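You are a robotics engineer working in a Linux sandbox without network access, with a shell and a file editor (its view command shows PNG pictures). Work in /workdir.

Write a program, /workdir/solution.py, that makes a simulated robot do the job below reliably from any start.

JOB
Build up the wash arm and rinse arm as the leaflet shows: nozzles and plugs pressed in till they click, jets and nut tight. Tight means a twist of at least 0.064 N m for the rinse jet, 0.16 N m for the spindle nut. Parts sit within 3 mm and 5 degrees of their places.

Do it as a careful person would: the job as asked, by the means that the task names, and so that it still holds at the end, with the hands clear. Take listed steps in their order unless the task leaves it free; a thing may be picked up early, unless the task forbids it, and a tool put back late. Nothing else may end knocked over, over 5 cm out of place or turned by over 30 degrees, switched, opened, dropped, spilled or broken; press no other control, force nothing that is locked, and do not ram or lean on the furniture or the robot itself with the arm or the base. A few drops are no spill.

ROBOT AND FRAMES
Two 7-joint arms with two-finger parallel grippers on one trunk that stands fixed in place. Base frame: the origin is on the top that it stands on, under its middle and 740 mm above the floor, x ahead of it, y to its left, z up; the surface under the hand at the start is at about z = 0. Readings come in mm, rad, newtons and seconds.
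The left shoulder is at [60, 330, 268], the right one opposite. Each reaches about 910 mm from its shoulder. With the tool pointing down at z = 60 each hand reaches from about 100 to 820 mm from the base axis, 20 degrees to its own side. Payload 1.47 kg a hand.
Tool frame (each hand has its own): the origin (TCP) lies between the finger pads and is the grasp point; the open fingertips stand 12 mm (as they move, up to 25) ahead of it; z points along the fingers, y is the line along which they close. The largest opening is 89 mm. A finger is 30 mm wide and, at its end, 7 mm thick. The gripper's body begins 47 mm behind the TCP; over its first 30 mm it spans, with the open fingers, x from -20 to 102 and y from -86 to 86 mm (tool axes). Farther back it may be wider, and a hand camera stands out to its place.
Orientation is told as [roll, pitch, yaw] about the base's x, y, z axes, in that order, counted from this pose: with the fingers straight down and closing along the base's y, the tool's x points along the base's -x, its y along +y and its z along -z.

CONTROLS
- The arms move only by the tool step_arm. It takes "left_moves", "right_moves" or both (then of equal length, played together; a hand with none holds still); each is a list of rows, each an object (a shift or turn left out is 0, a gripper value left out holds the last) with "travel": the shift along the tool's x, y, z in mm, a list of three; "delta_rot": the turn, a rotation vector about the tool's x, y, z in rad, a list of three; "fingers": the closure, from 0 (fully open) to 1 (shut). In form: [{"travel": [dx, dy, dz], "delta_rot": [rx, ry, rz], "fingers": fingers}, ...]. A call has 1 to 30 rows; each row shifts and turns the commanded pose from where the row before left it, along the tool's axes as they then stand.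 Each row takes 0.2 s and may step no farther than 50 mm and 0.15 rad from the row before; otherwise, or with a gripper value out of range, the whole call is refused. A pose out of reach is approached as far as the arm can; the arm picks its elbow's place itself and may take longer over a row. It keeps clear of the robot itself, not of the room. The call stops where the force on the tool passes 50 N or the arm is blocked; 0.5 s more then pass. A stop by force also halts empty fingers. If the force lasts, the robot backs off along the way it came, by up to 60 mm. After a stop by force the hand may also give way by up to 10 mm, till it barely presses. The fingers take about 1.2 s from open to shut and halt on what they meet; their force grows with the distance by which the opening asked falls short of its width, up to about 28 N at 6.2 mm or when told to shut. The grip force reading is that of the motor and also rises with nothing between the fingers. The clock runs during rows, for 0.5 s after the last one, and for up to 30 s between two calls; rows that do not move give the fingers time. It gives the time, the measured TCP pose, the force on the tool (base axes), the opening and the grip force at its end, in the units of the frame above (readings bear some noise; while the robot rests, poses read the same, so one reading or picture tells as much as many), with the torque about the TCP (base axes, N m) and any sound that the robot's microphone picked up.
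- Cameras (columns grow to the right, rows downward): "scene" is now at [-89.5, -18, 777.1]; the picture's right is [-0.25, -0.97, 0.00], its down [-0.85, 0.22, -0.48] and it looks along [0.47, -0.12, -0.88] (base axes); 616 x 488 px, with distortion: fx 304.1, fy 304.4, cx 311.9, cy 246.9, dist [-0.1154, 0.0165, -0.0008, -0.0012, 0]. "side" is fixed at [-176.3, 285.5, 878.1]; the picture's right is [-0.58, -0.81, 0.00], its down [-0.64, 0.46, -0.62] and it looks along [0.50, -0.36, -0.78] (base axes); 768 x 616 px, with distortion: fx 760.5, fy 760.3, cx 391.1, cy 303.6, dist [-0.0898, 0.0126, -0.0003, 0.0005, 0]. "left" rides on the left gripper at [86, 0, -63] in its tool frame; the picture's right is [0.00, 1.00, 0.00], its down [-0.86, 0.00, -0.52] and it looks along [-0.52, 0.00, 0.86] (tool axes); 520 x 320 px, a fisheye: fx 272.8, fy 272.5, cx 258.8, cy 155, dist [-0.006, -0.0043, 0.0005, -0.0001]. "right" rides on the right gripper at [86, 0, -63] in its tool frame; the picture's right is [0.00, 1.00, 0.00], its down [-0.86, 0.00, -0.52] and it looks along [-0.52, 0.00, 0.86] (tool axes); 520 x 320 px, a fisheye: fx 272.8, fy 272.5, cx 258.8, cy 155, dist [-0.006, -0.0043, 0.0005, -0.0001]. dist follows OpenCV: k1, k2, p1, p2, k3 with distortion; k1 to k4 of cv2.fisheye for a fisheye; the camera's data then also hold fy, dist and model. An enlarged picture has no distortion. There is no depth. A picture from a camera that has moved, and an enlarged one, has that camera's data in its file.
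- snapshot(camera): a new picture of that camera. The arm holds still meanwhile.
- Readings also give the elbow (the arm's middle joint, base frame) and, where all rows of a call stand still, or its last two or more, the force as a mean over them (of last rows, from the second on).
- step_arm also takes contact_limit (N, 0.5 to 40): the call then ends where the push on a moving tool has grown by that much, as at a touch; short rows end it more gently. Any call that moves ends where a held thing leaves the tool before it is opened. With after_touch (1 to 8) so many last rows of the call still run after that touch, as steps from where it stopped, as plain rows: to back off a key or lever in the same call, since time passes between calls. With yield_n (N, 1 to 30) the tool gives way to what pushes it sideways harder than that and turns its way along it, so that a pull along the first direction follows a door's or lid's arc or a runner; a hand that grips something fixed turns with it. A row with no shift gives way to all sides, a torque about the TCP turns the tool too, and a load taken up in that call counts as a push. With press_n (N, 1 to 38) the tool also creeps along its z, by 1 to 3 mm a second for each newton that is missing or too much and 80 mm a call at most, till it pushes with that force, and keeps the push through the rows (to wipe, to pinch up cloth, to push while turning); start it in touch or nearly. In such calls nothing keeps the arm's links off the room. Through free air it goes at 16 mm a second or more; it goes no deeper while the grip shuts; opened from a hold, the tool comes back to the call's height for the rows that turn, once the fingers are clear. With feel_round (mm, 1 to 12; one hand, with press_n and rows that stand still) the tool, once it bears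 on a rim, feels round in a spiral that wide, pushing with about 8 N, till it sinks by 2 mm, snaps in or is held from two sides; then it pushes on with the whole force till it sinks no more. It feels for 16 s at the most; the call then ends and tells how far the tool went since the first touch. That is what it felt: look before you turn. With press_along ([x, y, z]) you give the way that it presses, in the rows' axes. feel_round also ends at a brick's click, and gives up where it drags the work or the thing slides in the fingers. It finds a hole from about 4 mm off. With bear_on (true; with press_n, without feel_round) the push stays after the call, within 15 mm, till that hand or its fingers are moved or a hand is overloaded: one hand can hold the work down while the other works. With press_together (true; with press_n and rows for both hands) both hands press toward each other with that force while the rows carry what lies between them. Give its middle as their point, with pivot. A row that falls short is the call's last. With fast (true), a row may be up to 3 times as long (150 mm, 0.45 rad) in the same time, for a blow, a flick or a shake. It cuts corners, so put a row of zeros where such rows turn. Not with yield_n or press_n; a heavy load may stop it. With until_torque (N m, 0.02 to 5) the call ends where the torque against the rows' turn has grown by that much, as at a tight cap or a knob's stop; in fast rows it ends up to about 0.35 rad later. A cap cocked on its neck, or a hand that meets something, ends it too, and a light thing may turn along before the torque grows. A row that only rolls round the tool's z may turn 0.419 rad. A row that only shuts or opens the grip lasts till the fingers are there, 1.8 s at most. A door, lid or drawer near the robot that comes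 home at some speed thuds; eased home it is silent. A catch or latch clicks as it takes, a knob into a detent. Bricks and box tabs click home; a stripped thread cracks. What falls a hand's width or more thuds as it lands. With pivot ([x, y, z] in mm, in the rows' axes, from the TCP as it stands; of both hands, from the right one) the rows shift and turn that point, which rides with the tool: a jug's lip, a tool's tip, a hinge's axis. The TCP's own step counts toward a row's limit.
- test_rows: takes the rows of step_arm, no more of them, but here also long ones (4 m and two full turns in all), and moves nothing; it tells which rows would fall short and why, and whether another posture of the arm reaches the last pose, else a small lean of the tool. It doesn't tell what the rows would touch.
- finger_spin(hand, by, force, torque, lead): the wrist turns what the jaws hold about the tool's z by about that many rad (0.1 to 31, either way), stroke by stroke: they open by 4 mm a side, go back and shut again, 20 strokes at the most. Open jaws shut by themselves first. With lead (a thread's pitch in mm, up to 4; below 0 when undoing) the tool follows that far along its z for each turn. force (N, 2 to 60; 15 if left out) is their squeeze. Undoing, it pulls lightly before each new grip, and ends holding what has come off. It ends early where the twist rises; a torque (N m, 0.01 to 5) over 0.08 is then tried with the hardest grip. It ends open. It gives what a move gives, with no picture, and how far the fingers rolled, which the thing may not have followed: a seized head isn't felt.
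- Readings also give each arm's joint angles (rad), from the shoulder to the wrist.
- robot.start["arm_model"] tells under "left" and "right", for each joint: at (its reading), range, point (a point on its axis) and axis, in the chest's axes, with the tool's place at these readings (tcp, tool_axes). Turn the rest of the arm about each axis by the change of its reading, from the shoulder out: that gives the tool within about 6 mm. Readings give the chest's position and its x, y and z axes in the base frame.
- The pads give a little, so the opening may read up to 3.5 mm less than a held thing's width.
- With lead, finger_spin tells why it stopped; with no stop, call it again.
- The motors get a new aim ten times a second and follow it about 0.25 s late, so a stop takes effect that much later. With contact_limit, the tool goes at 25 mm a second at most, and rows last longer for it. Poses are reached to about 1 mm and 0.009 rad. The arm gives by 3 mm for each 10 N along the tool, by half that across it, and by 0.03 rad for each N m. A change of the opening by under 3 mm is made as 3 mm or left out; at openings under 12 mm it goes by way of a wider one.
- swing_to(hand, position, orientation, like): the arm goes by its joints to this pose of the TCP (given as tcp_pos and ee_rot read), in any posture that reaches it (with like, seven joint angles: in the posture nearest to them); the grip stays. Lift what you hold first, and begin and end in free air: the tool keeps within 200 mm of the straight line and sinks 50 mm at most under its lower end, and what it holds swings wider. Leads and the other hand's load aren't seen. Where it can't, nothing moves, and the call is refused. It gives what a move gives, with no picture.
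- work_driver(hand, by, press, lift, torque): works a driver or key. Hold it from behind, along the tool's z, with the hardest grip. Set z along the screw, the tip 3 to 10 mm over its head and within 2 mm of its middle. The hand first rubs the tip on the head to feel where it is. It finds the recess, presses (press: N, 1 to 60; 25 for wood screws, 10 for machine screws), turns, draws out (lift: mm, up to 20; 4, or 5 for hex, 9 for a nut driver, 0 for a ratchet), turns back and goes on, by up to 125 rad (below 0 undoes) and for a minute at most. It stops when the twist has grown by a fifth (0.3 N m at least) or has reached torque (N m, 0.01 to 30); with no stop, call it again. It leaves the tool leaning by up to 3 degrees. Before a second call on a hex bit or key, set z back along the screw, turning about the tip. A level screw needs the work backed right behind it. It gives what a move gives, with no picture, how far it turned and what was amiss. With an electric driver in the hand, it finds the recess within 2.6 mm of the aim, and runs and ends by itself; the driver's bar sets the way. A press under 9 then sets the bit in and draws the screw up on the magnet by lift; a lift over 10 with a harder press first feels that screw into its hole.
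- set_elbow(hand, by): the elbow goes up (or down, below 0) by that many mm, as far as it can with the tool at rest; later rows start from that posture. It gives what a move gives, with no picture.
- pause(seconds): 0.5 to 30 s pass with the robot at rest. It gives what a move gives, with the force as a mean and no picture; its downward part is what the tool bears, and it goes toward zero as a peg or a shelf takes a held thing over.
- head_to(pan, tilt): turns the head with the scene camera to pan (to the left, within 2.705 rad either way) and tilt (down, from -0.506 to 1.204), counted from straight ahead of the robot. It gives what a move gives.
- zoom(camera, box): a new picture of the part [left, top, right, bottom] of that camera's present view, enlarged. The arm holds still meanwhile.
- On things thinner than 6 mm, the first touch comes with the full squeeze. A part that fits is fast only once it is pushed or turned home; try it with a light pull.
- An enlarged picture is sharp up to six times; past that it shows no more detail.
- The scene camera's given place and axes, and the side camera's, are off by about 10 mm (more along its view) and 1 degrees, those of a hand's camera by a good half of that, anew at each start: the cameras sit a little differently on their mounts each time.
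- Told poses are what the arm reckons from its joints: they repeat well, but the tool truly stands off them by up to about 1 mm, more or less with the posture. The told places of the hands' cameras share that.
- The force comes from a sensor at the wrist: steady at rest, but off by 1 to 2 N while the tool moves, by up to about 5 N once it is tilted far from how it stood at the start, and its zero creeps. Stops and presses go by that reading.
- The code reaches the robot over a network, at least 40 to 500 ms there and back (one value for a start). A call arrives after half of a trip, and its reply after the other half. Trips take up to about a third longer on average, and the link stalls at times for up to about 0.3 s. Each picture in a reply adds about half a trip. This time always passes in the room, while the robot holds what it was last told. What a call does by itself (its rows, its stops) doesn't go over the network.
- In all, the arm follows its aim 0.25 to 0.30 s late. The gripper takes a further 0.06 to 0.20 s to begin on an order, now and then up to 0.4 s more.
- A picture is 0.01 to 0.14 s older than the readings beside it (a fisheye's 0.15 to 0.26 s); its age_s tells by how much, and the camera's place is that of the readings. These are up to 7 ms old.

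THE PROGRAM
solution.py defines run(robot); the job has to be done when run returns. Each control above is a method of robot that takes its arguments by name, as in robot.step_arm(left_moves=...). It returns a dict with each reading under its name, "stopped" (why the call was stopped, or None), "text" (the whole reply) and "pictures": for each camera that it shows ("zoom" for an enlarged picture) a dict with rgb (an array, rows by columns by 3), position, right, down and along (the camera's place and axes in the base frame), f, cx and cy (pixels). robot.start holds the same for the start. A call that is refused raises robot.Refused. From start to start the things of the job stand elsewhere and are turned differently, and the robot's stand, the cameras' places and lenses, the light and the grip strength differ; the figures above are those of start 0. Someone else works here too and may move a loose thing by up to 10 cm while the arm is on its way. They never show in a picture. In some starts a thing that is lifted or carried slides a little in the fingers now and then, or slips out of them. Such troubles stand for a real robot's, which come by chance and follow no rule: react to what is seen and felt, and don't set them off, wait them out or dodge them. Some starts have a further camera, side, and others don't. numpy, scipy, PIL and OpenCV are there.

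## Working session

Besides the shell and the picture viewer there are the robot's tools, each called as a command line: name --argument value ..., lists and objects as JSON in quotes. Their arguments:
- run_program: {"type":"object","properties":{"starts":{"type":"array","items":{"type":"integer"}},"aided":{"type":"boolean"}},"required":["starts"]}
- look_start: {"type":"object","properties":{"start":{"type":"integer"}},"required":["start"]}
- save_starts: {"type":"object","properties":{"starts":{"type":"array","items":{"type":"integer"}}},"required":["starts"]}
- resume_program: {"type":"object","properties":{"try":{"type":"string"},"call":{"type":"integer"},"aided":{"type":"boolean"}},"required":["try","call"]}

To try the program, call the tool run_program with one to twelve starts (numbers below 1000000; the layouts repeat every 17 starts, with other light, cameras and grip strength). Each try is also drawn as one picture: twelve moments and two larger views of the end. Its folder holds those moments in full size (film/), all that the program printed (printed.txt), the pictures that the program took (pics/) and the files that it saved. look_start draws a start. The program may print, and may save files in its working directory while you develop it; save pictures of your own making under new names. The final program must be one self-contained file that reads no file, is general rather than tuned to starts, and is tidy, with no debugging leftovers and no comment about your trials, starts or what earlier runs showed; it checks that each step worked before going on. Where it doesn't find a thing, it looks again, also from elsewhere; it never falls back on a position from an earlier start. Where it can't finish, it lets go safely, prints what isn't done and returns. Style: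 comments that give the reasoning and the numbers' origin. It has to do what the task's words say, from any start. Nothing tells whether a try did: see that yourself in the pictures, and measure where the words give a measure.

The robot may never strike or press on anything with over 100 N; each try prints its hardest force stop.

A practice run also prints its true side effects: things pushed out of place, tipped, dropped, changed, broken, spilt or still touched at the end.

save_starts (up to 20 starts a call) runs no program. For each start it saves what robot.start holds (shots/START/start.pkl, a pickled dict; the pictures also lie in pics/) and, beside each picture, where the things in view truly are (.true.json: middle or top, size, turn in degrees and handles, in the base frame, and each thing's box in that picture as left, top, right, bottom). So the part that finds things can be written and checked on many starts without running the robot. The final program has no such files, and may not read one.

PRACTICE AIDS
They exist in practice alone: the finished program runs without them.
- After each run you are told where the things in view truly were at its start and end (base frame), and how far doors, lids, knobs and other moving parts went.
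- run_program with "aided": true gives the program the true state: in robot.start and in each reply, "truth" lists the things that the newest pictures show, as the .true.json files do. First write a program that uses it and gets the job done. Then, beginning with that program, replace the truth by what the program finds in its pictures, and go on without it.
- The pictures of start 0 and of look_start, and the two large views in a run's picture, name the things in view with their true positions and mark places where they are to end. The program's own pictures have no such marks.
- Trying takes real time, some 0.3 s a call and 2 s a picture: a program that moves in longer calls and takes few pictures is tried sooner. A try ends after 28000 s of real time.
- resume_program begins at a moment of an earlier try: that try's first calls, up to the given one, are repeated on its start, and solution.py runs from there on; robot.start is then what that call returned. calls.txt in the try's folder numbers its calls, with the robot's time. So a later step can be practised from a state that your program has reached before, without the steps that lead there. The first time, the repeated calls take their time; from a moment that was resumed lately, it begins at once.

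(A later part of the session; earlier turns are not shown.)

```bash
cd /workdir && cat src/60_looking.py src/65_scene.py
```

```text
# ---------------------------------------------------------------- looking

def corners(solid):
    return solid.pose(np.array(list(np.ndindex(2, 2, 2))) * 2 * solid.half - solid.half)


def view_pose(target, axes, distance, aside=24.0):
    """The tool pose from which the hand's camera has a target at some distance, `aside` degrees off the fingers' direction."""
    sight = axes @ [-np.sin(np.radians(aside)), 0, np.cos(np.radians(aside))]
    return Pose(target - distance * sight - axes @ CAMERA_AT, axes)


class Eyes:
    """Takes pictures, and calibrates the cameras on the bench."""

    def __init__(self, rig):
        self.rig, self.bench, self.off_limits = rig, None, []
        self.cameras = {name: Camera(name, rig.robot.start["pictures"][name]) for name in ("scene",) + HANDS}
        self.seat = {hand: rig.pose(hand).inverse() * told_pose(rig.robot.start["pictures"][hand]) for hand in HANDS}
        self.head = None

    def told(self, name):
        return self.head if name == "scene" else self.rig.pose(name) * self.seat[name]

    def zoom(self, name, box):
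        camera = self.cameras[name]
        data = self.rig.call("zoom", camera=name, box=[int(v) for v in box])["pictures"]["zoom"]
        rgb = cv2.GaussianBlur(data["rgb"].astype(np.float32), (0, 0), 0.9) / camera.white.astype(np.float32)
        picture = Picture(rgb, told_pose(data) * camera.mount, data["f"], [data["cx"], data["cy"]])
        picture.hidden = picture.cover(self.robot_bodies(name), 4)
        return picture

    def robot_bodies(self, name):
        """The robot's own parts that may come into a camera's view, each as a set of points."""
        bodies = [corners(MAST[0].grown(3))] if name == "scene" else []
        for hand in HANDS:
            solids = finger_solids(self.rig.opening(hand)) + ([] if hand == name else BODY_SOLIDS)
            bodies += [self.rig.pose(hand)(corners(solid)) for solid in solids]
            if hand != name:
                bodies += [centre + radius * BALL for centre, radius in zip(*arm_balls(hand, self.rig.joints(hand), NO_BALLS))]
        return bodies

    def shoot(self, name, target, radius):
        """An enlarged picture of what lies within `radius` of a point."""
        camera = self.cameras[name]
        seen = (self.told(name) * camera.mount).local(target)
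        middle, half = camera.pixels(seen)[0], camera.matrix[0, 0] * np.arctan(radius / norm(seen))
        half = min(half, min(camera.size) / 2 - 1)
        middle = np.clip(middle, half, np.array(camera.size) - half)
        if name in HANDS:
            self.rig.rest(name, 1)      # a hand's picture is up to 0.26 s old
        return self.zoom(name, np.r_[middle - half, middle + half])

    def view(self, hand, target, radius, distance, slant, solids, unlike=None):
        """A hand's picture of a place, from the nearest pose whose line of sight is free of the solids, slants from
        the vertical by so many degrees (from, to), and differs by 30 degrees from that of the picture `unlike`."""
        now = self.rig.pose(hand)
        poses = [view_pose(target, aim(yaw, pitch), distance, aside) for yaw in range(0, 360, 30)
                 for pitch in (0, -20, -40, -60, 15) for aside in (14, 28, 42) if slant[0] <= abs(pitch + aside) <= slant[1]]
        poses.sort(key=lambda p: norm(p.p - now.p) + 120 * norm(turn_of(now.R.T @ p.R)) + 250 * (1 + p.z[2]))
        for pose in poses + [pose + 70 * unit(pose(CAMERA_AT) - target) for pose in poses]:      # farther off, if it has to be
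            sight = unit(pose(CAMERA_AT) - target)
            if unlike and angle_between(sight, unlike.pose.p - target) < np.radians(30):
                continue
            if not apart(target + np.arange(25, distance, 6)[:, None] * sight, solids, 12):
                continue
            try:
                self.rig.go(hand, pose)
            except NoWay:
                continue
            return self.shoot(hand, target, radius)
        raise NoWay(f"the {hand} camera has no view of this place")

    def panorama(self):
        """The whole work place from the head, out of six enlarged pictures."""
        camera, pictures = self.cameras["scene"], []
        for x in (-135, 110):
            for y in (-410, 0, 410):
                patch = self.bench(corners(Solid([x - 135, y - 215, 0], [x + 135, y + 215, 30])))
                uv = camera.pixels((self.head * camera.mount).local(patch))
                pictures.append(self.zoom("scene", np.r_[np.maximum(uv.min(0), 0), np.minimum(uv.max(0), camera.size)]))
        return overhead(pictures, *self.bounds(), 1.4)

    def bounds(self):
        return self.bench.p + [-280, -630, 0], self.bench.p + [260, 620, 0]

    def find_bench(self):
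        """Finds the blue mat; the head camera's told place is good for about 25 mm on the table."""
        self.rig.call("head_to", pan=0.0, tilt=1.1)
        self.rig.call("pause", seconds=0.5)
        self.head = told_pose(self.rig.call("snapshot", camera="scene")["pictures"]["scene"])
        picture = self.zoom("scene", [0, 0, *self.cameras["scene"].size])
        picture.hidden[:] = 0
        mat = find_rectangle(picture, bluish, 2 * MAT.half[:2], MAT_TOP, [380, 0], 260, np.radians(np.arange(-30, 31)))
        self.set_bench(Pose(level(mat.p), mat.R), margin=25)

    def set_bench(self, bench, margin=0.0, leaflet_at=0.0):
        self.bench = bench
        self.off_limits = [NEXT_PLACE.moved(bench), LEAFLET.moved(bench + leaflet_at * bench.y)]
        self.rig.room = MAST + [solid.grown(margin) for solid in [wall.moved(bench) for wall in WALLS] + self.off_limits]

    def find_leaflet(self, picture):
        """Finds the white, 430 mm wide strip along the leaflet's foot."""
        ys = np.arange(-350, 351)
        strip = picture.sample(picture.rgb, picture.project(self.bench([[[x, y, 0] for y in ys] for x in range(212, 228)])))
        light = np.minimum(strip.min(-1).max(0), 150)
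        self.set_bench(self.bench, leaflet_at=ys[215:-214][np.convolve(light, np.ones(430), "valid").argmax()])

    def rack_edges(self, picture, side):
        rack = RACKS[side].moved(self.bench)
        found = find_rectangle(picture, not_bluish, 2 * rack.half[:2], RACK_TOP, rack.pose.p, 45, [heading(rack.pose.x)])
        start = Pose(level(found.p - self.bench.R @ RACKS[side].pose.p), self.bench.R)
        middle = Pose(RACKS[side].pose.p)
        return fit([(picture, picture.hidden)], [Feature([middle.local(corners(RACKS[side]))], not_bluish, 3)], start * middle,
                   stiffness(10, 0.03), (8, 4, 2, 1.2, 0.8))

    def calibrate_hand(self, hand):
        """The rack on the hand's side is seen with the wrist turned several ways and from two heights. Only the
        camera's true seat and the rack's true place make all these views agree."""
        camera, rack = self.cameras[hand], RACKS[hand].moved(self.bench)
        size, views = rack.half[0], []
        for yaw, pitch, distance in ((0, 0, 290), (-70, 0, 200), (-130, -10, 260), (-20, -22, 220), (60, 0, 260), (120, 0, 200)):
            try:
                self.rig.go(hand, view_pose(rack.pose.p, aim(yaw * MIRROR[hand], pitch), distance + size - 60, 28))
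            except NoWay:
                continue
            picture = self.shoot(hand, rack.pose.p, size * 1.45 + (15 if views else 35))
            seen, share, (edges,) = self.rack_edges(picture, hand)
            if share > 0.5:
                views.append((picture, edges))
                rack = Solid(-rack.half, rack.half, Pose([*seen.p[:2], rack.pose.p[2]], rack.pose.R))
        if len(views) < 3:
            raise Trouble(f"the {hand} camera doesn't find its rack")

        def placed(x):
            return Pose(rack.pose.p + [x[6], x[7], 0], about_z(x[8] / 100) @ rack.pose.R)

        def misses(x):
            change = Pose(x[:3], turn(x[3:6] / 100))
            return np.concatenate([e.weights * e.misses(p.pose * change.inverse() * p.pose.inverse() * placed(x))
                                   for p, e in views] + [0.03 * x[:6]])

        x = least_squares(misses, np.zeros(9), loss="soft_l1", f_scale=0.3).x
        x = least_squares(misses, x, loss="cauchy", f_scale=0.2).x
        camera.mount = camera.mount * Pose(x[:3], turn(x[3:6] / 100))
        camera.white = camera.white * np.median([self.white_of(p, placed(x), rack.half) for p, _ in views], 0)
        print(hand, x, np.median(np.abs(misses(x))), len(views), camera.white)  #DEV
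        return placed(x).p

    @staticmethod
    def white_of(picture, pose, half):
        """The colour of a rack's top, scaled so that it comes out as 200 in each channel."""
        points = pose(np.random.default_rng(0).uniform(-0.8, 0.8, (1, 200, 3)) * [half[0], half[1], 0] + [0, 0, half[2]])
        return np.median(picture.sample(picture.rgb, picture.project(points))[0], 0) / 200

    def calibrate(self):
        places = {hand: self.calibrate_hand(hand) for hand in HANDS}
        for hand in HANDS:
            self.rig.park(hand)
        plan = {hand: RACKS[hand].pose.p for hand in HANDS}
        axes = about_z(heading(places["left"] - places["right"]) - heading(plan["left"] - plan["right"]))
        self.set_bench(Pose(level(np.mean([places[hand] - axes @ plan[hand] for hand in HANDS], 0)), axes))
        print('bench', self.bench.p, heading(self.bench.x), norm(places["left"] - places["right"]) - norm(plan["left"] - plan["right"]))  #DEV

        camera, picture = self.cameras["scene"], self.panorama()
        features = [Feature([corners(MAT)], bluish, 8)] + [Feature([corners(rack)], not_bluish, 3) for rack in RACKS.values()]
        yaws, fits = np.radians(range(-4, 5)) + heading(axes[:, 0]), []
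        for height in range(-45, 46, 15):       # the camera is most off along its view, which changes the mat's size
            mat = find_rectangle(picture, bluish, 2 * MAT.half[:2], MAT_TOP + height, self.bench.p, 60, yaws)
            fits.append(fit([(picture, picture.hidden)], features, mat + -MAT_TOP * UP, stiffness(15, 0.03), (12, 8, 4, 2, 1.5, 1.5)))
        seen, share, _ = max(fits, key=lambda entry: entry[1])
        if share < 0.3:
            raise Trouble("the head's camera doesn't find the mat")
        camera.mount = self.head.inverse() * self.bench * seen.inverse() * self.head
        camera.white = self.white_of(picture, seen * RACKS["left"].pose, RACKS["left"].half)
        print('head', camera.mount.p, turn_of(camera.mount.R) * 100, share, camera.white)  #DEV


# ---------------------------------------------------------------- what is where

class Scene:
    """Keeps track of the manifold, of what is built on it and of the loose parts."""

    def __init__(self, rig, eyes):
        self.rig, self.eyes = rig, eyes
        self.fixtures, self.manifold, self.built, self.loose = [], None, [], []

    def floor(self, points):
        """The height of what a part at these places would rest on."""
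        return np.max([(np.abs(solid.pose.local(points)) < solid.half)[..., :2].all(-1) * solid.top() for solid in self.fixtures], 0)

    def floors(self, point):
        """The levels that a part seen about here may rest on."""
        levels = {float(self.floor(point + 7 * toward(a))) for a in np.arange(4) * np.pi / 2}
        return sorted(levels | ({SOCKET_FLOOR} if RACK_TOP in levels else set()))

    def standing(self):
        return ([self.manifold] if self.manifold else []) + self.built

    def bars(self):
        return [part for part in self.built if part.kind in ARMS]

    def wall_by(self, part):
        """The wall or other fixed thing that a part lies close to, if any."""
        wall = nearest(self.rig.room, part.pose.p)
        return wall if wall.distance(part.pose.p) < 45 else None

    def obstacles(self, *without, wall_gap=5.0):
        return (self.fixtures + [solid.grown(wall_gap) for solid in self.rig.room]
                + [solid for part in self.loose if part not in without for solid in part.bounds()]
                + [solid.grown(1) for part in self.standing() if part not in without for solid in part.solids()])

    def tall(self, *without):
        """The solids that may hang over a loose part or hide it."""
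        return [solid for part in self.standing() + [p for p in self.loose if p.kind in ARMS] if part not in without
                for solid in part.solids()]

    def hands_for(self, place):
        """Both hands, the nearer first."""
        return HANDS if place[1] > 0 else HANDS[::-1]

    def home(self, kind, manifold=None):
        """The axes of a fitted part. Seen from above, the leaflet has the arms crossed and midway between the
        manifold's four bolts; the wash arm is put across the bench, where each hand reaches one end."""
        yaw = heading(self.eyes.bench.x)
        return about_z(yaw + wrap(heading((manifold or self.manifold.pose).x) - yaw, np.pi / 2) + np.pi / 2 * (kind is WASH_ARM))

    def missing(self, kind):
        return kind.count - sum(part.kind is kind for part in self.loose + self.built)

    def off_limits(self, picture):
        """Hides the leaflet, whose drawings show the same parts, and the next work place."""
        picture.hidden = picture.cover([corners(solid) for solid in self.eyes.off_limits], 0)

    def find_steel(self, picture, flat, kind):
        z, yaws = (0.0, np.arange(0, 90, 10)) if kind is MANIFOLD else (kind.middle + 12, np.arange(0, 180, 2))
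        views, reaches = [(picture, picture.hidden)], (6, 4, 2.5, 1.5)
        firmness = upright(8, 0.3) if kind is MANIFOLD else stiffness([8, 8, 6], [0.04, 0.04, 0.1])
        pose, share, _ = max((fit(views, kind.features, start, firmness, reaches) for start in search_outline(flat, kind, z, np.radians(yaws))),
                             key=lambda entry: entry[1])
        if share < 0.6 and kind in ARMS:        # it may lean on something
            pose, share = fit_widely(views, kind.features, pose, stiffness([8, 8, 15], [0.1, 0.1, 0.05]), reaches)
        return Part(kind, pose, share)

    def find_small(self, views, flat, expected=()):
        """The small parts that the views show. They are sought at the patches of colour in an overhead picture, and where expected."""
        kinds = [kind for kind in SMALL_KINDS if sum(part.kind is kind for part in self.built) < kind.count]
        sights = [(kind, uv) for kind in kinds for uv in blobs(flat, kind)]
        for part in expected:
            uv = flat.project(part.pose.p)
            if not any(kind is part.kind and norm(uv - other) < 4 * flat.scale(part.pose.p) for kind, other in sights):
                sights.append((part.kind, uv))
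        found = [recognise(views, kind, (flat, uv), self.floors(flat.hit(uv, 22))) for kind, uv in sights]
        kept = []
        for part in sorted(found, key=lambda p: -p.share):
            if (part.share > 0.5 and max(coloured(*view, part) for view in views) > 0.3
                    and all(norm(level(part.pose.p - p.pose.p)) > 0.3 * (part.kind.width + p.kind.width) for p in kept)):
                kept.append(part)
        return kept

    def unhidden(self, picture, parts):
        """Marks what some parts cover in a picture from the head, and gives a coarser copy of it."""
        picture.hidden = picture.cover([body for part in parts for body in part.bodies()], 1)
        return overhead([picture], *self.eyes.bounds(), 0.55)

    def follow_built(self, picture):
        """Sees whether the manifold has been moved, and whether the arms on it have swung round."""
        pose, share = self.refit([picture], self.manifold, upright(2, 0.01), (4, 2.5, 1.5)) if self.manifold else (None, 0)
        if share > 0.5:
            self.manifold.blend(pose)
        else:
            found = self.find_steel(picture, self.unhidden(picture, []), MANIFOLD)
            self.manifold = self.manifold or found
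            if found.share > 0.35:
                self.manifold.move(Pose(found.pose.p, self.home(MANIFOLD, found.pose)))
                self.manifold.close = False
        for bar in self.bars()[::-1]:
            views = self.masks([picture], [other for other in self.bars() if other.pose.p[2] > bar.pose.p[2]])
            pose, share, _ = max((fit(views, bar.kind.features[:1], bar.pose.turned(about_z(a), bar.pose.p), stiffness(2, 0.04), (5, 3, 1.5))
                                  for a in np.radians(range(-90, 90, 3))), key=lambda entry: entry[1])
            swing = heading(pose.x) - heading(bar.pose.x)
            print('  swing', bar, np.degrees(wrap(swing)), share)  #DEV
            if share > 0.5 and abs(wrap(swing)) > 0.01:
                bar.move(bar.pose.turned(about_z(swing), bar.pose.p))

    def read(self, picture):
        """The loose parts in the head's picture."""
        steel = []
        for kind in ARMS:
            if not any(bar.kind is kind for bar in self.bars()):
                found = self.find_steel(picture, self.unhidden(picture, self.standing() + steel), kind)
                steel += [found] * (found.share > 0.5)
        self.unhidden(picture, self.standing() + steel)
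        return steel + self.find_small([(picture, picture.hidden)], overhead([picture], *self.eyes.bounds(), 0.7))

    def survey(self):
        """Looks the whole bench over with the head."""
        for hand in HANDS:
            self.rig.park(hand)
        picture = self.eyes.panorama()
        if not self.manifold:
            self.eyes.find_leaflet(picture)
        self.off_limits(picture)
        self.follow_built(picture)
        known, self.loose = self.loose, []
        for part in self.read(picture):
            same = [old for old in known if old.kind is part.kind and norm(old.pose.p - part.pose.p) < (15 if part.kind in ARMS else 7)]
            self.loose.append(same[0] if same and same[0].close and part.kind not in ARMS else part)
            known = [old for old in known if old not in same]
        for old in known:       # it may only be hidden from the head, so a hand will look there
            if self.missing(old.kind) > 0:
                self.loose.append(Part(old.kind, old.pose, 0.0))
        self.update_work()
        print('survey', self.manifold, self.loose)  #DEV
        if not self.manifold.close:
            self.manifold.close = True
            with suppress(NoWay):
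                pictures = self.views(self.manifold.pose.p + 25 * UP, 115, 260, self.manifold)
                pose, share = self.refit(pictures, self.manifold, upright(3, 0.03), (4, 2.5, 1.5, 1, 0.8))
                if share > 0.5:
                    self.manifold.blend(pose)
                    self.update_work()

    def search(self, kind):
        """Looks for a kind of part: with the head, then closely at the parts of the same colour, and then place by place
        with the hands' cameras, which see behind the built arms and the mast. It pauses whenever it may have found one."""
        def look_alikes():
            for part in [part for part in self.loose if part.kind.colour is kind.colour and not part.close]:
                with suppress(NoWay):
                    self.measure(part)
                    yield True

        self.survey()
        yield True
        yield from look_alikes()
        for place in self.eyes.bench([[x, y, 15] for y in (100, -100, 300, -300, 500, -500) for x in (100, -70, -240)]
                                     + [[290, y, 15] for y in (330, -330, 500, -500)]):
            with suppress(NoWay):
                pictures = self.views(place, 140, 270, count=1)
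                found = ([self.find_steel(pictures[0], overhead(pictures, place - 160, place + 160, 0.55), kind)] if kind in ARMS
                         else self.read_close(pictures, place, 120))
                found = [part for part in found if part.share > 0.5 and all(norm(level(part.pose.p - p.pose.p)) > 14 for p in self.loose)]
                print('sweep', place, found)  #DEV
                self.loose += found
                if any(part.kind.colour is kind.colour for part in found):
                    yield True
                    yield from look_alikes()

    def update_work(self):
        self.rig.work = [solid for part in self.standing() for solid in part.solids()]

    def masks(self, pictures, parts, above=-np.inf):
        """Pairs each picture with the mask of some parts; of their bodies, only those that reach above a level count."""
        bodies = [body for part in parts for body in part.bodies() if body[:, 2].max() > above]
        return [(picture, picture.cover(bodies, 3)) for picture in pictures]

    def views(self, target, radius, distance, subject=None, count=2):
        """A steep and a slanting picture of a place, by the nearer hand that has a view of it."""
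        solids = self.tall(*[subject, *subject.carried] if subject else []) if count > 1 else []
        for hand in self.hands_for(target):
            self.rig.park(OTHER[hand])
            self.rig.fingers(hand, max(self.rig.opening(hand), 40))
            try:
                pictures = []
                for slant in ((0, 28), (36, 48))[:count]:
                    pictures.append(self.eyes.view(hand, target, radius, distance, slant, solids, *pictures))
                return pictures
            except NoWay:
                continue
        raise NoWay("neither hand has a view of this place")

    def read_close(self, pictures, place, radius):
        """The small parts round a place in a hand's pictures."""
        large = self.standing() + [part for part in self.loose if part.kind in ARMS]
        for picture in pictures:
            self.off_limits(picture)
        views = self.masks(pictures, large)
        flat = overhead(pictures[:1], place - radius - 25, place + radius + 25, 1.0)
        flat.hidden = flat.cover([body for part in large for body in part.bodies()], 0)
        expected = [part for part in self.loose if part.kind in SMALL_KINDS and norm(level(part.pose.p - place)) < radius - 5]
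        found = [part for part in self.find_small(views, flat, expected) if norm(level(part.pose.p - place)) < radius]
        for i, part in enumerate(found):
            others = [other for other in found if other is not part]
            if any(norm(other.pose.p - part.pose.p) < other.kind.radius + part.kind.radius + 12 for other in others):
                sight = flat, flat.project(part.pose.p)
                found[i] = recognise(self.masks(pictures, large + others), part.kind, sight, self.floors(part.pose.p))
        return found

    def inspect(self, place):
        """Measures the small parts round a place with a hand's camera, and forgets those that aren't there."""
        found = self.read_close(self.views(place, 55, 185), place, 45)
        self.loose = found + [part for part in self.loose if part.kind in ARMS or (
            norm(level(part.pose.p - place)) > 20 and all(norm(level(part.pose.p - new.pose.p)) > 14 for new in found))]
        print('inspect', place, found)  #DEV

    def refit(self, pictures, part, firmness, reaches=(3, 2, 1.2, 0.8), held=()):
        """The pose of a known part in new pictures, and the share of its outline that they show there."""
        in_socket = part in self.loose and part.heights()[0] < self.floor(part.pose.p) - 5
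        others = [other for other in self.loose + (self.built if part in self.built else self.standing()) if other is not part]
        pose, share = fit_widely(self.masks(pictures, others + list(held), part.pose.p[2] + 1), part.kind.features, part.pose,
                                 firmness, reaches, RACK_TOP if in_socket else -np.inf)
        print('  refit', part, 'by', pose.p - part.pose.p, np.degrees(turn_of(pose.R @ part.pose.R.T)), round(share, 2), 'pic', pictures[0].index)  #DEV
        return pose, share

    def measure(self, part):
        """Measures a loose part with a hand's camera, and forgets it if it isn't there."""
        if part.kind in SMALL_KINDS:
            return self.inspect(part.pose.p)
        pose, share = self.refit(self.views(part.pose.p, 115, 260, part), part, stiffness(4, 0.04), (6, 4, 2.5, 1.5, 1, 0.8))
        self.loose.remove(part)
        if share > 0.4:     # an arm that lies a little on its side is taken as level, since the pads right it as they shut
            self.loose.append(Part(part.kind, Pose(pose.p, shortest_turn(pose.y, np.cross(UP, pose.x)) @ pose.R), share, close=True))
```

```bash
cd /workdir && cat src/70_grasps.py
```

```text
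# ---------------------------------------------------------------- planning grasps

# The tool's pitches at which a part is put down. Below -60 and above 34 degrees the hand's body meets the table.
PITCHES = (0, -15, 15, -30, 30, 34, -40, -48, -56, -60)
PAD_SPOTS = np.stack(np.meshgrid(np.arange(-14, 14.1, 0.5), [0], np.arange(-20, 4, 0.5)), -1).reshape(-1, 3)
PAD_GAP = 0.6       # between the pads' corners and the table, or a wall that a part lies against
WASH_ZONE, RINSE_ZONE = np.array([72, 245]), np.array([200, 80])        # where the fitted arms bar the way to the table
NEAREST_SPOT = 170      # nearer to the robot, its own arms hide the table from the head


class Way:
    """How a part is to be gripped and put down. The fingers take it by a `band`, or by its two ends where that is
    None. It is put down with the tool at `pitch` and its axis at `tilt` from upright. On its seat the pads end
    `pad_gap` above the band's lower edge; else the table is the limit."""

    def __init__(self, kind, band, pitch, tilt=0, pad_gap=None):
        self.pitch, self.tilt, self.by_ends = pitch, tilt, band is None
        ends = kind.points[:, 2]
        x, z, half, self.width = band or (0, (ends.min() + ends.max()) / 2, 4.0, float(np.ptp(ends)))
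        self.middle = np.array([x, 0.0, z])
        self.line = half * (UP if self.by_ends else self.axes(0)[2])        # of contact, in the tool frame
        self.room = half - pad_gap if pad_gap else rest_on(kind, about_y(np.radians(tilt)), [0, 0], 0)(self.middle)[2] - PAD_GAP
        self.cost = 0.01 * abs(pitch) + 0.5 * (band != kind.bands[0]) + abs(x) / 300
        self.rolls = (0, 1.7, 3.4) if pad_gap and kind in (JET, NUT) else (0,)     # a thread is begun with half a turn
        self.least = 0.38       # the share of the line that has to be on the pads

    def axes(self, spin):
        """The tool's axes in the part's frame."""
        return aim(spin, 0, self.tilt) if self.by_ends else aim(spin, self.pitch + self.tilt)

    def grasp(self, part, spin, opening, *limits):
        """The grasp that has the line of contact well inside the pads, or None where too little of it is on them.
        Each of the limits is a direction in the tool frame, and how far the pads may stand out that way from the line's middle."""
        tip = tip_depth(self.width)
        spots = PAD_SPOTS + [0, 0, tip]
        for way, room in limits + ((-aim(0, self.pitch)[2], self.room),):
            reach = max(np.abs(way[:2]) @ [FINGER_HALF, gape / 2 + 7] + way[2] * tip_depth(gape) for gape in (self.width, opening))
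            spots = spots[spots @ way >= reach - room]
        points = spots[:, None] + np.linspace(-1, 1, 9)[:, None] * self.line
        inside = np.minimum(FINGER_HALF - np.abs(points[..., 0]), tip - points[..., 2])
        covered = ramp(inside, 0, 3).mean(1)
        worth = covered + 0.02 * np.minimum(inside[:, 4], 9) - 0.002 * np.abs(spots[:, 0])
        if not len(spots) or covered[worth.argmax()] < self.least:
            return None
        axes = self.axes(spin)
        return Grasp(part, Pose(self.middle - axes @ spots[worth.argmax()], axes), self, opening, self.cost + 2 * (1.2 - worth.max()))


class WallWay(Way):
    """For a part that has rolled against a wall. The pads close along the wall, on the part's ends, and set it straight
    as they shut. With the hand leaning away from the wall, they reach only about half way over the ends."""

    def __init__(self, part, wall, tilt):
        along = unit(np.cross(UP, wall.outward(part.pose.p))) @ part.pose.R
        self.skew = shortest_turn(UP, along * np.copysign(1, along[2]))
        super().__init__(part.kind, None, 0, tilt)
        self.width, self.least = round(2 * float(np.abs((part.kind.points - self.middle) @ along).max()), 1), 0.13

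    def axes(self, spin):
        return self.skew @ super().axes(spin)


class Grasp:
    """`hold` is the tool's pose in the part's frame. The fingers come to it with an `opening`."""

    def __init__(self, part, hold, way, opening, cost, stroke=()):
        self.part, self.hold, self.way, self.opening, self.cost = part, hold, way, opening, cost
        self.width, self.axes, self.hand = way.width, hold.R, None      # the axes stay as planned if the part slides
        self.swing_to = None        # the heading that a fitted arm is to be given with this grasp
        self.stroke = stroke        # the shifts through which a loose part is to be dragged with it

    def tool(self):
        return self.part.pose * self.hold

    def arc(self, tool, step):
        """The poses through which the tool swings a fitted arm about the spindle, at most `step` rad apart."""
        swing = 0 if self.swing_to is None else wrap(self.swing_to - heading(self.part.pose.x))
        count = int(np.ceil(abs(swing) / step)) * (abs(swing) > 0.012)
        return [tool.turned(about_z(a), self.part.pose.p) for a in np.linspace(0, swing, count + 1)[1:]]

    def course(self):
        """The poses that the tool goes through from just above the part."""
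        return [self.approach(), self.tool(), *self.arc(self.tool(), 0.2), *(self.tool() + shift for shift in self.stroke)]

    def at(self, goal):
        """The poses that the tool takes up with the part in its goal."""
        return [goal * self.hold * Pose([0, 0, 0], about_z(roll)) for roll in self.way.rolls]

    def approach(self):
        """The pose from which the pads go down along the part's sides."""
        tool = self.tool()
        return tool + 22 * unit(UP - (UP @ tool.y) * tool.y)

    def load(self):
        balls = self.part.kind.balls
        return np.c_[self.hold.local(balls[:, :3]), balls[:, 3]]

    def has_room(self, tool, solids, tall):
        """Whether the hand, open or shut, clears the solids at a pose, and the tall ones on its way up from there."""
        skin = tool(hand_skin(self.opening))
        return (apart(skin, solids, 0.3) and apart(tool(hand_skin(self.width)), solids, 0.3)
                and apart(skin + np.arange(12, 110, 12)[:, None, None] * UP, tall, 0.5))


class Planner:
    """Finds how a part can be taken and where it can be put down. Nothing moves."""

    def __init__(self, rig, scene):
        self.rig, self.scene = rig, scene
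        self.comfort = np.inf       # the most that a posture may cost
        self.whim = 0.0             # chance is added to the costs when a step is tried again, so that it goes another way
        self.failed = []            # the hands and tool poses with which a part wasn't taken or put down after all

    def posture_cost(self, space, poses):
        if any(hand == space.hand and norm(old.p - pose.p) < 12 and norm(turn_of(old.R.T @ pose.R)) < 0.3
               for hand, old in self.failed for pose in poses):
            return np.inf
        cost = space.entry(poses, self.rig.joints(space.hand))[1]
        return cost + self.whim * self.rig.rng.random() if cost < self.comfort else np.inf

    def pinned(self, part, without):
        """Whether an arm lies on the part or hangs over it."""
        bars = [solid for bar in self.scene.loose + self.scene.built if bar.kind in ARMS and bar not in without
                and bar.heights()[1] > part.heights()[1] for solid in bar.solids()]
        return not apart(part.skin(4) + np.arange(6, 130, 8)[:, None, None] * UP, bars, -2.5)

    def grasps(self, part, ways, without=()):
        """The grasps with which a part can be lifted."""
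        return iter(()) if self.pinned(part, without) else self.holds(part, ways, without)

    def holds(self, part, ways, without=()):
        """The grasps that the things round a part leave room for, the most upright first."""
        wall = self.scene.wall_by(part)
        solids, tall = self.scene.obstacles(part, *without, wall_gap=0.2 if wall else 5.0), self.scene.tall(part, *without)
        level_spin = np.degrees(heading(part.pose.R.T @ np.cross(UP, part.pose.z))) + 90
        options = []
        for way in ways:
            step = 2.5 if isinstance(way, WallWay) else 15
            for k, spin in enumerate((0, 180) if part.kind in ARMS else level_spin + np.arange(0, 360, step)):
                tool = part.pose.R @ way.axes(spin)
                lean, roll = np.degrees([np.arccos(np.clip(-tool[2, 2], -1, 1)), np.arcsin(min(abs(tool[2, 1]), 1))])
                if lean < 67 and roll < 32:
                    options.append((0.01 * lean + 0.025 * roll + 0.05 * (k % 2), way, spin))
        for cost, way, spin in sorted(options, key=lambda option: option[0] + option[1].cost):
            if grasp := self.fitting(part, way, spin, solids, tall, wall):
                grasp.cost += cost
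                yield grasp

    def fitting(self, part, way, spin, solids, tall, wall):
        """The deepest grasp that there is room for; the last one tried leaves a finger on the mat's edge."""
        axes, middle = part.pose.R @ way.axes(spin), part.pose(way.middle)
        height = middle[2] - max(part.heights()[0], self.scene.floor(part.pose.p)) - PAD_GAP
        beside = [[(-wall.outward(middle) @ axes, wall.distance(middle) - clear)] for clear in (4, PAD_GAP)] if wall else [[]]
        for lift in (0, 2, 4, 6, MAT_TOP):
            for spare, limits in product((12, 6), beside):
                grasp = way.grasp(part, spin, way.width + spare, (-axes[2], height - lift), *limits)
                if (grasp and grasp.has_room(grasp.tool(), solids, tall) and apart(grasp.approach()(hand_skin(grasp.opening)), solids, 1)
                        and all(apart(grasp.hold(hand_skin(gape)), part.kind.core, 0.2) for gape in (way.width + 1, grasp.opening))):
                    grasp.cost += 0.06 * (12 - spare)
                    return grasp
        return None

    def reachable(self, hand, grasps):
        """Those of the grasps that the arm can make, with a view of the part from above; the best of each dozen first."""
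        while batch := list(islice(grasps, 12)):
            for grasp in batch:
                space = self.rig.space(hand, hand_balls(grasp.opening), alone=True)
                hover, target = space.above(grasp.approach()), grasp.tool()([0, 0, 20])
                grasp.hand = hand
                grasp.cost += 0.5 * self.posture_cost(space, [hover, *grasp.course()])
                grasp.cost += 2 * (not apart(np.linspace(target, hover(CAMERA_AT), 30), self.scene.tall(grasp.part), 8))
            yield from sorted((grasp for grasp in batch if grasp.cost < np.inf), key=lambda grasp: grasp.cost)

    def placings(self, grasp, goals, alone=True):
        """Those of a part's goal poses that the hand can put it in, the best first."""
        space = self.rig.space(grasp.hand, np.r_[hand_balls(grasp.width), grasp.load()], alone)
        solids, tall = self.scene.obstacles(grasp.part), self.scene.tall(grasp.part)
        if not alone:
            other = OTHER[grasp.hand]
            solids += [s.moved(self.rig.pose(other)).grown(8) for s in finger_solids(self.rig.opening(other)) + BODY_SOLIDS]
        costs = [self.posture_cost(space, [space.above(goal * grasp.hold), *grasp.at(goal)])
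                 if grasp.has_room(goal * grasp.hold, solids, tall) else np.inf for goal in goals]
        return [goals[i] for i in np.argsort(costs) if costs[i] < np.inf]

    def still_fits(self, grasp, goal):
        """Whether the hand can go straight on to within 3 mm of a goal, now that the part has slid in it."""
        tool, hand = goal * grasp.hold + 3 * UP, grasp.hand
        return (grasp.has_room(tool, self.scene.obstacles(grasp.part), self.scene.tall(grasp.part))
                and self.rig.space(hand).line(self.rig.joints(hand), [tool + 30 * UP, tool]) is not None)

    def ways_to(self, seat):
        """The ways of putting a part on its seat that the spindle and the other parts leave room for."""
        kind, ways = seat.kind, []
        solids, tall = self.scene.obstacles(seat.part, *self.scene.loose), self.scene.tall(seat.part, *self.scene.loose)
        for pitch in (0,) if seat.base.kind in ARMS or kind is NUT else PITCHES:
            way = Way(kind, kind.bands[0], pitch, pad_gap=seat.pad_gap)
            grasp = way.grasp(None, 0, kind.width + 12)
            if grasp and any(grasp.has_room(goal * grasp.hold, solids, tall) for goal in seat.goals()):
                ways.append(way)
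        return ways

    def ways_aside(self, part, upright):
        """A part that stands on its head is let go 20 degrees short of lying, and tips the rest of the way itself;
        that leaves room for a better grip. A jet would tip back from 24 degrees on, so it is given less."""
        kind, wall = part.kind, self.scene.wall_by(part)
        if upright:
            return [Way(kind, band, pitch) for band in kind.bands for pitch in PITCHES]
        if len(kind.bands) == 1 or kind in ARMS:
            return []
        along_wall = wall and abs(part.pose.z @ unit(np.cross(UP, wall.outward(part.pose.p)))) > np.cos(np.radians(28))
        lying = 90 if part.tilt() < 150 else 103 if kind is JET else 110
        return ([Way(kind, band, pitch, tilt) for band in kind.bands for pitch in PITCHES for tilt in (lying, -lying)]
                + [Way(kind, None, 0, tilt) for tilt in (90, -90)]
                + [WallWay(part, wall, tilt) for tilt in (90, -90) if along_wall])

    def to_seat(self, part, seat, without=()):
        """A grasp with which the part can be put on its seat as it lies, or None."""
        ways = self.ways_to(seat)
        for hand in seat.hands(self.scene.hands_for(part.pose.p)):
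            failed = []
            for grasp in self.reachable(hand, (g for g in self.grasps(part, ways, without) if g.way not in failed)):
                if grasp.way not in failed:
                    if self.placings(grasp, seat.goals()):
                        return grasp
                    failed.append(grasp.way)
        return None

    def spots(self, part, wish):
        """Free, level places for a part, near `wish` and outside the arms' zones, the best first, each with a heading."""
        scene, kind = self.scene, part.kind
        grid = np.stack(np.meshgrid(np.arange(-230, 161, 15), np.arange(-450, 451, 15), [0]), -1).reshape(-1, 3)
        places = scene.eyes.bench(grid)
        solids = [solid for solid in scene.obstacles(part) if solid not in scene.fixtures[-2:]]
        found = []
        for yaw in np.arange(6) * np.pi / 6 if kind in ARMS else [0]:
            balls = places[:, None] + kind.balls[:, :3] @ about_z(yaw).T
            floors = scene.floor(balls[:, :, None] + (kind.balls[0, 3] + 6) * np.array([toward(k * np.pi / 3) for k in range(6)]))
            balls[..., 2] = floors.max((1, 2))[:, None] + 6
            room = gap(balls, solids).min(1) - kind.balls[0, 3]
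            offset = np.abs(scene.manifold.pose.local(balls)[..., :2])
            barred = (offset < WASH_ZONE).all(-1) | (offset < RINSE_ZONE).all(-1) & (kind in (JET, TOP_WASHER, NUT))
            cost = norm(level(places - wish)) / 350 - np.minimum(room, 45) / 25 + 0.5 * (floors[:, 0, 0] != MAT_TOP)
            usable = (np.ptp(floors, axis=(1, 2)) == 0) & (floors[:, 0, 0] <= MAT_TOP) & (room > 10) & ~barred.any(1)
            usable &= (balls[..., 0] > NEAREST_SPOT).all(1)
            found += [(cost[i], places[i] + floors[i, 0, 0] * UP, yaw) for i in np.flatnonzero(usable & (norm(level(places - part.pose.p)) > 40))]
        kept = []
        for _, place, yaw in sorted(found, key=lambda entry: entry[0]):
            if all(norm(place - other) > 45 for other, _ in kept):
                kept.append((place, yaw))
                yield kept[-1]

    def put_aside(self, grasp, wish, useful):
        """A pose at a free spot that the hand can put the part in and that is `useful`, or None."""
        kind, way = grasp.part.kind, grasp.way
        for place, along in islice(self.spots(grasp.part, wish), 10):
            yaws = np.degrees(along) + np.array([0, 180]) if kind in ARMS else range(0, 360, 30)
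            goals = [rest_on(kind, aim(yaw, way.pitch) @ grasp.axes.T, place, place[2]) for yaw in yaws]
            for goal in self.placings(grasp, goals)[:4 if way.tilt else 1]:
                if useful(Part(kind, goal, close=True)):
                    return goal
        return None

    def to_spot(self, part, upright, wish, useful, without=()):
        """A grasp and a goal pose that bring the part to a free spot, upright or on its side; or None."""
        for hand in self.scene.hands_for(part.pose.p):
            failed = []
            for grasp in self.reachable(hand, (g for g in self.grasps(part, self.ways_aside(part, upright), without) if g.way not in failed)):
                if grasp.way not in failed:
                    if goal := self.put_aside(grasp, wish, useful):
                        return grasp, goal
                    failed.append(grasp.way)
                if len(failed) == 3:
                    break
        return None

    def can_take(self, part, ways, hands, *without):
        return any(next(self.reachable(hand, islice(self.grasps(part, ways, without), 12)), None) for hand in hands)

    def better_place(self, part, wish, useful, without=()):
        """The next move toward having the part upright at a `useful` spot. Where it can't be stood up from where
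        it lies, or only with the arm twisted up, it is first laid down where it can."""
        def can_stand(laid):
            axes = shortest_turn(laid.pose.z, level(laid.pose.z)) @ laid.pose.R
            laid.pose = rest_on(laid.kind, axes, laid.pose.p, laid.heights()[0])
            return self.can_take(laid, self.ways_aside(laid, True), self.scene.hands_for(laid.pose.p), part)

        for self.comfort in (4.0, np.inf):
            if plan := self.to_spot(part, True, wish, useful, without) or self.to_spot(part, False, part.pose.p, can_stand, without):
                break
        self.comfort = np.inf
        return plan

    def strokes(self, part):
        """Level shifts that take a part to a roomier place and run it into nothing, the best first. An arm rides over
        what is lower than the manifold's boss; its hub needs room for the whole hand."""
        arm, skin, middle = part.kind in ARMS, part.skin(8), part.pose.p
        solids = [solid for solid in self.scene.obstacles(part, *self.scene.loose * arm, wall_gap=0)
                  if solid.top() > (36 if arm else part.heights()[0] + 4)]
        shifts = np.array([length * toward(heading(part.pose.x) + k * np.pi / 8) for k in range(16)
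                           for length in ((60, 110, 170) if arm else (35,))])
        free = gap(skin + (shifts[:, None] * np.arange(1, 9)[:, None] / 8)[:, :, None], solids).min((1, 2))
        usable = (free > min(gap(skin, solids).min(), 4) - 1) & ((middle + shifts)[:, 0] > min(middle[0], NEAREST_SPOT))
        gain = np.diff(np.minimum(gap(middle + np.array([0 * shifts, shifts]), solids), 130 if arm else 40), axis=0)[0]
        worth = gain - 0.2 * norm(shifts) - 0.3 * arm * np.abs(shifts @ part.pose.y) + 15 * self.whim * self.rig.rng.random(len(shifts))
        return [shifts[i] for i in np.argsort(-worth) if usable[i]]

    def pulls(self, part, strokes):
        """Grasps on a loose arm's bar that draw it along, the gripped end ahead and raised over what lies in its way."""
        kind, rise = part.kind, UP * (3 if self.pinned(part, ()) else 25)
        ways = [Way(kind, kind.band_at(side * reach), pitch) for reach in np.arange(48, kind.radius - 10, 30)
                for side in (1, -1) for pitch in (0, -30, 30)]
        holds = list(self.holds(part, ways))
        for stroke, hold in product(strokes, holds):
            if (hold.tool().p - part.pose.p) @ unit(stroke) > -15:
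                yield Grasp(part, hold.hold, hold.way, hold.opening, hold.cost, [rise, rise + stroke])

    def shoves(self, part, strokes):
        """Poses of the shut fingers, 3 mm behind a small part and at least 4 mm below its top, from which they push it along."""
        (low, high), body = part.heights(), np.concatenate(part.bodies())
        for stroke, pitch, spin, z in product(strokes, (0, -30, 30, -50), (90, 270, 0, 180), np.arange(low + 2, high - 4, 2)):
            ahead, axes = unit(stroke), aim(np.degrees(heading(stroke)) + spin, pitch)
            skin = hand_skin(0) @ axes.T
            ends = skin[skin[:, 2] < skin[:, 2].min() + high - z]
            middle = part.pose(part.kind.bulk * UP)
            back = (ends - ends.mean(0)) @ ahead, (middle - body) @ ahead
            place = level(middle - ends.mean(0)) - (back[0].max() + back[1].max() + 3) * ahead + (z - skin[:, 2].min()) * UP
            yield Grasp(part, part.pose.inverse() * Pose(place, axes), Way(part.kind, Band(0, 0, 0, 0), pitch), 0,
                        0.01 * abs(pitch) + 0.05 * (z - low), [stroke + 3 * ahead])

    def to_open(self, part):
        """A grasp that drags a part out of a place where it can't be picked up, or None."""
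        solids, tall = self.scene.obstacles(part), self.scene.tall(part)

        def has_room(grasp):
            shifts = np.linspace(grasp.stroke[-2] if grasp.opening else 0 * UP, grasp.stroke[-1], 6)
            return all(grasp.has_room(grasp.tool() + shift, solids, tall) for shift in shifts)

        strokes = self.strokes(part)
        for hand in self.scene.hands_for(part.pose.p):
            grasps = filter(has_room, (self.pulls if part.kind in ARMS else self.shoves)(part, strokes))
            if grasp := next(self.reachable(hand, islice(grasps, 120)), None):
                return grasp
        return None

    def on_bar(self, hand, bar, reach, axes):
        """The best grasp with which a fitted arm can be swung into line with some axes, or None. It is `reach` along
        the arm from the spindle, with the pads 14 mm down its sides."""
        kind = bar.kind
        band = kind.band_at(reach, 7)
        solids, tall = self.scene.obstacles(bar), self.scene.tall(bar, *bar.carried)
        grasps = []
        for spin in (0, 180):
            for pitch in (0, -20, 20):
                grasp = Way(kind, band, pitch, pad_gap=0.1).grasp(bar, spin, band.width + 20)
                grasp.swing_to = heading(axes[:, 0])
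                # Its camera, which stands far out, is best turned away from the other hand.
                grasp.cost += 0.8 * (grasp.hold.x[0] * reach < 0)
                if grasp.has_room(grasp.tool(), solids, tall):
                    grasps.append(grasp)
        return next(self.reachable(hand, iter(grasps)), None)
```

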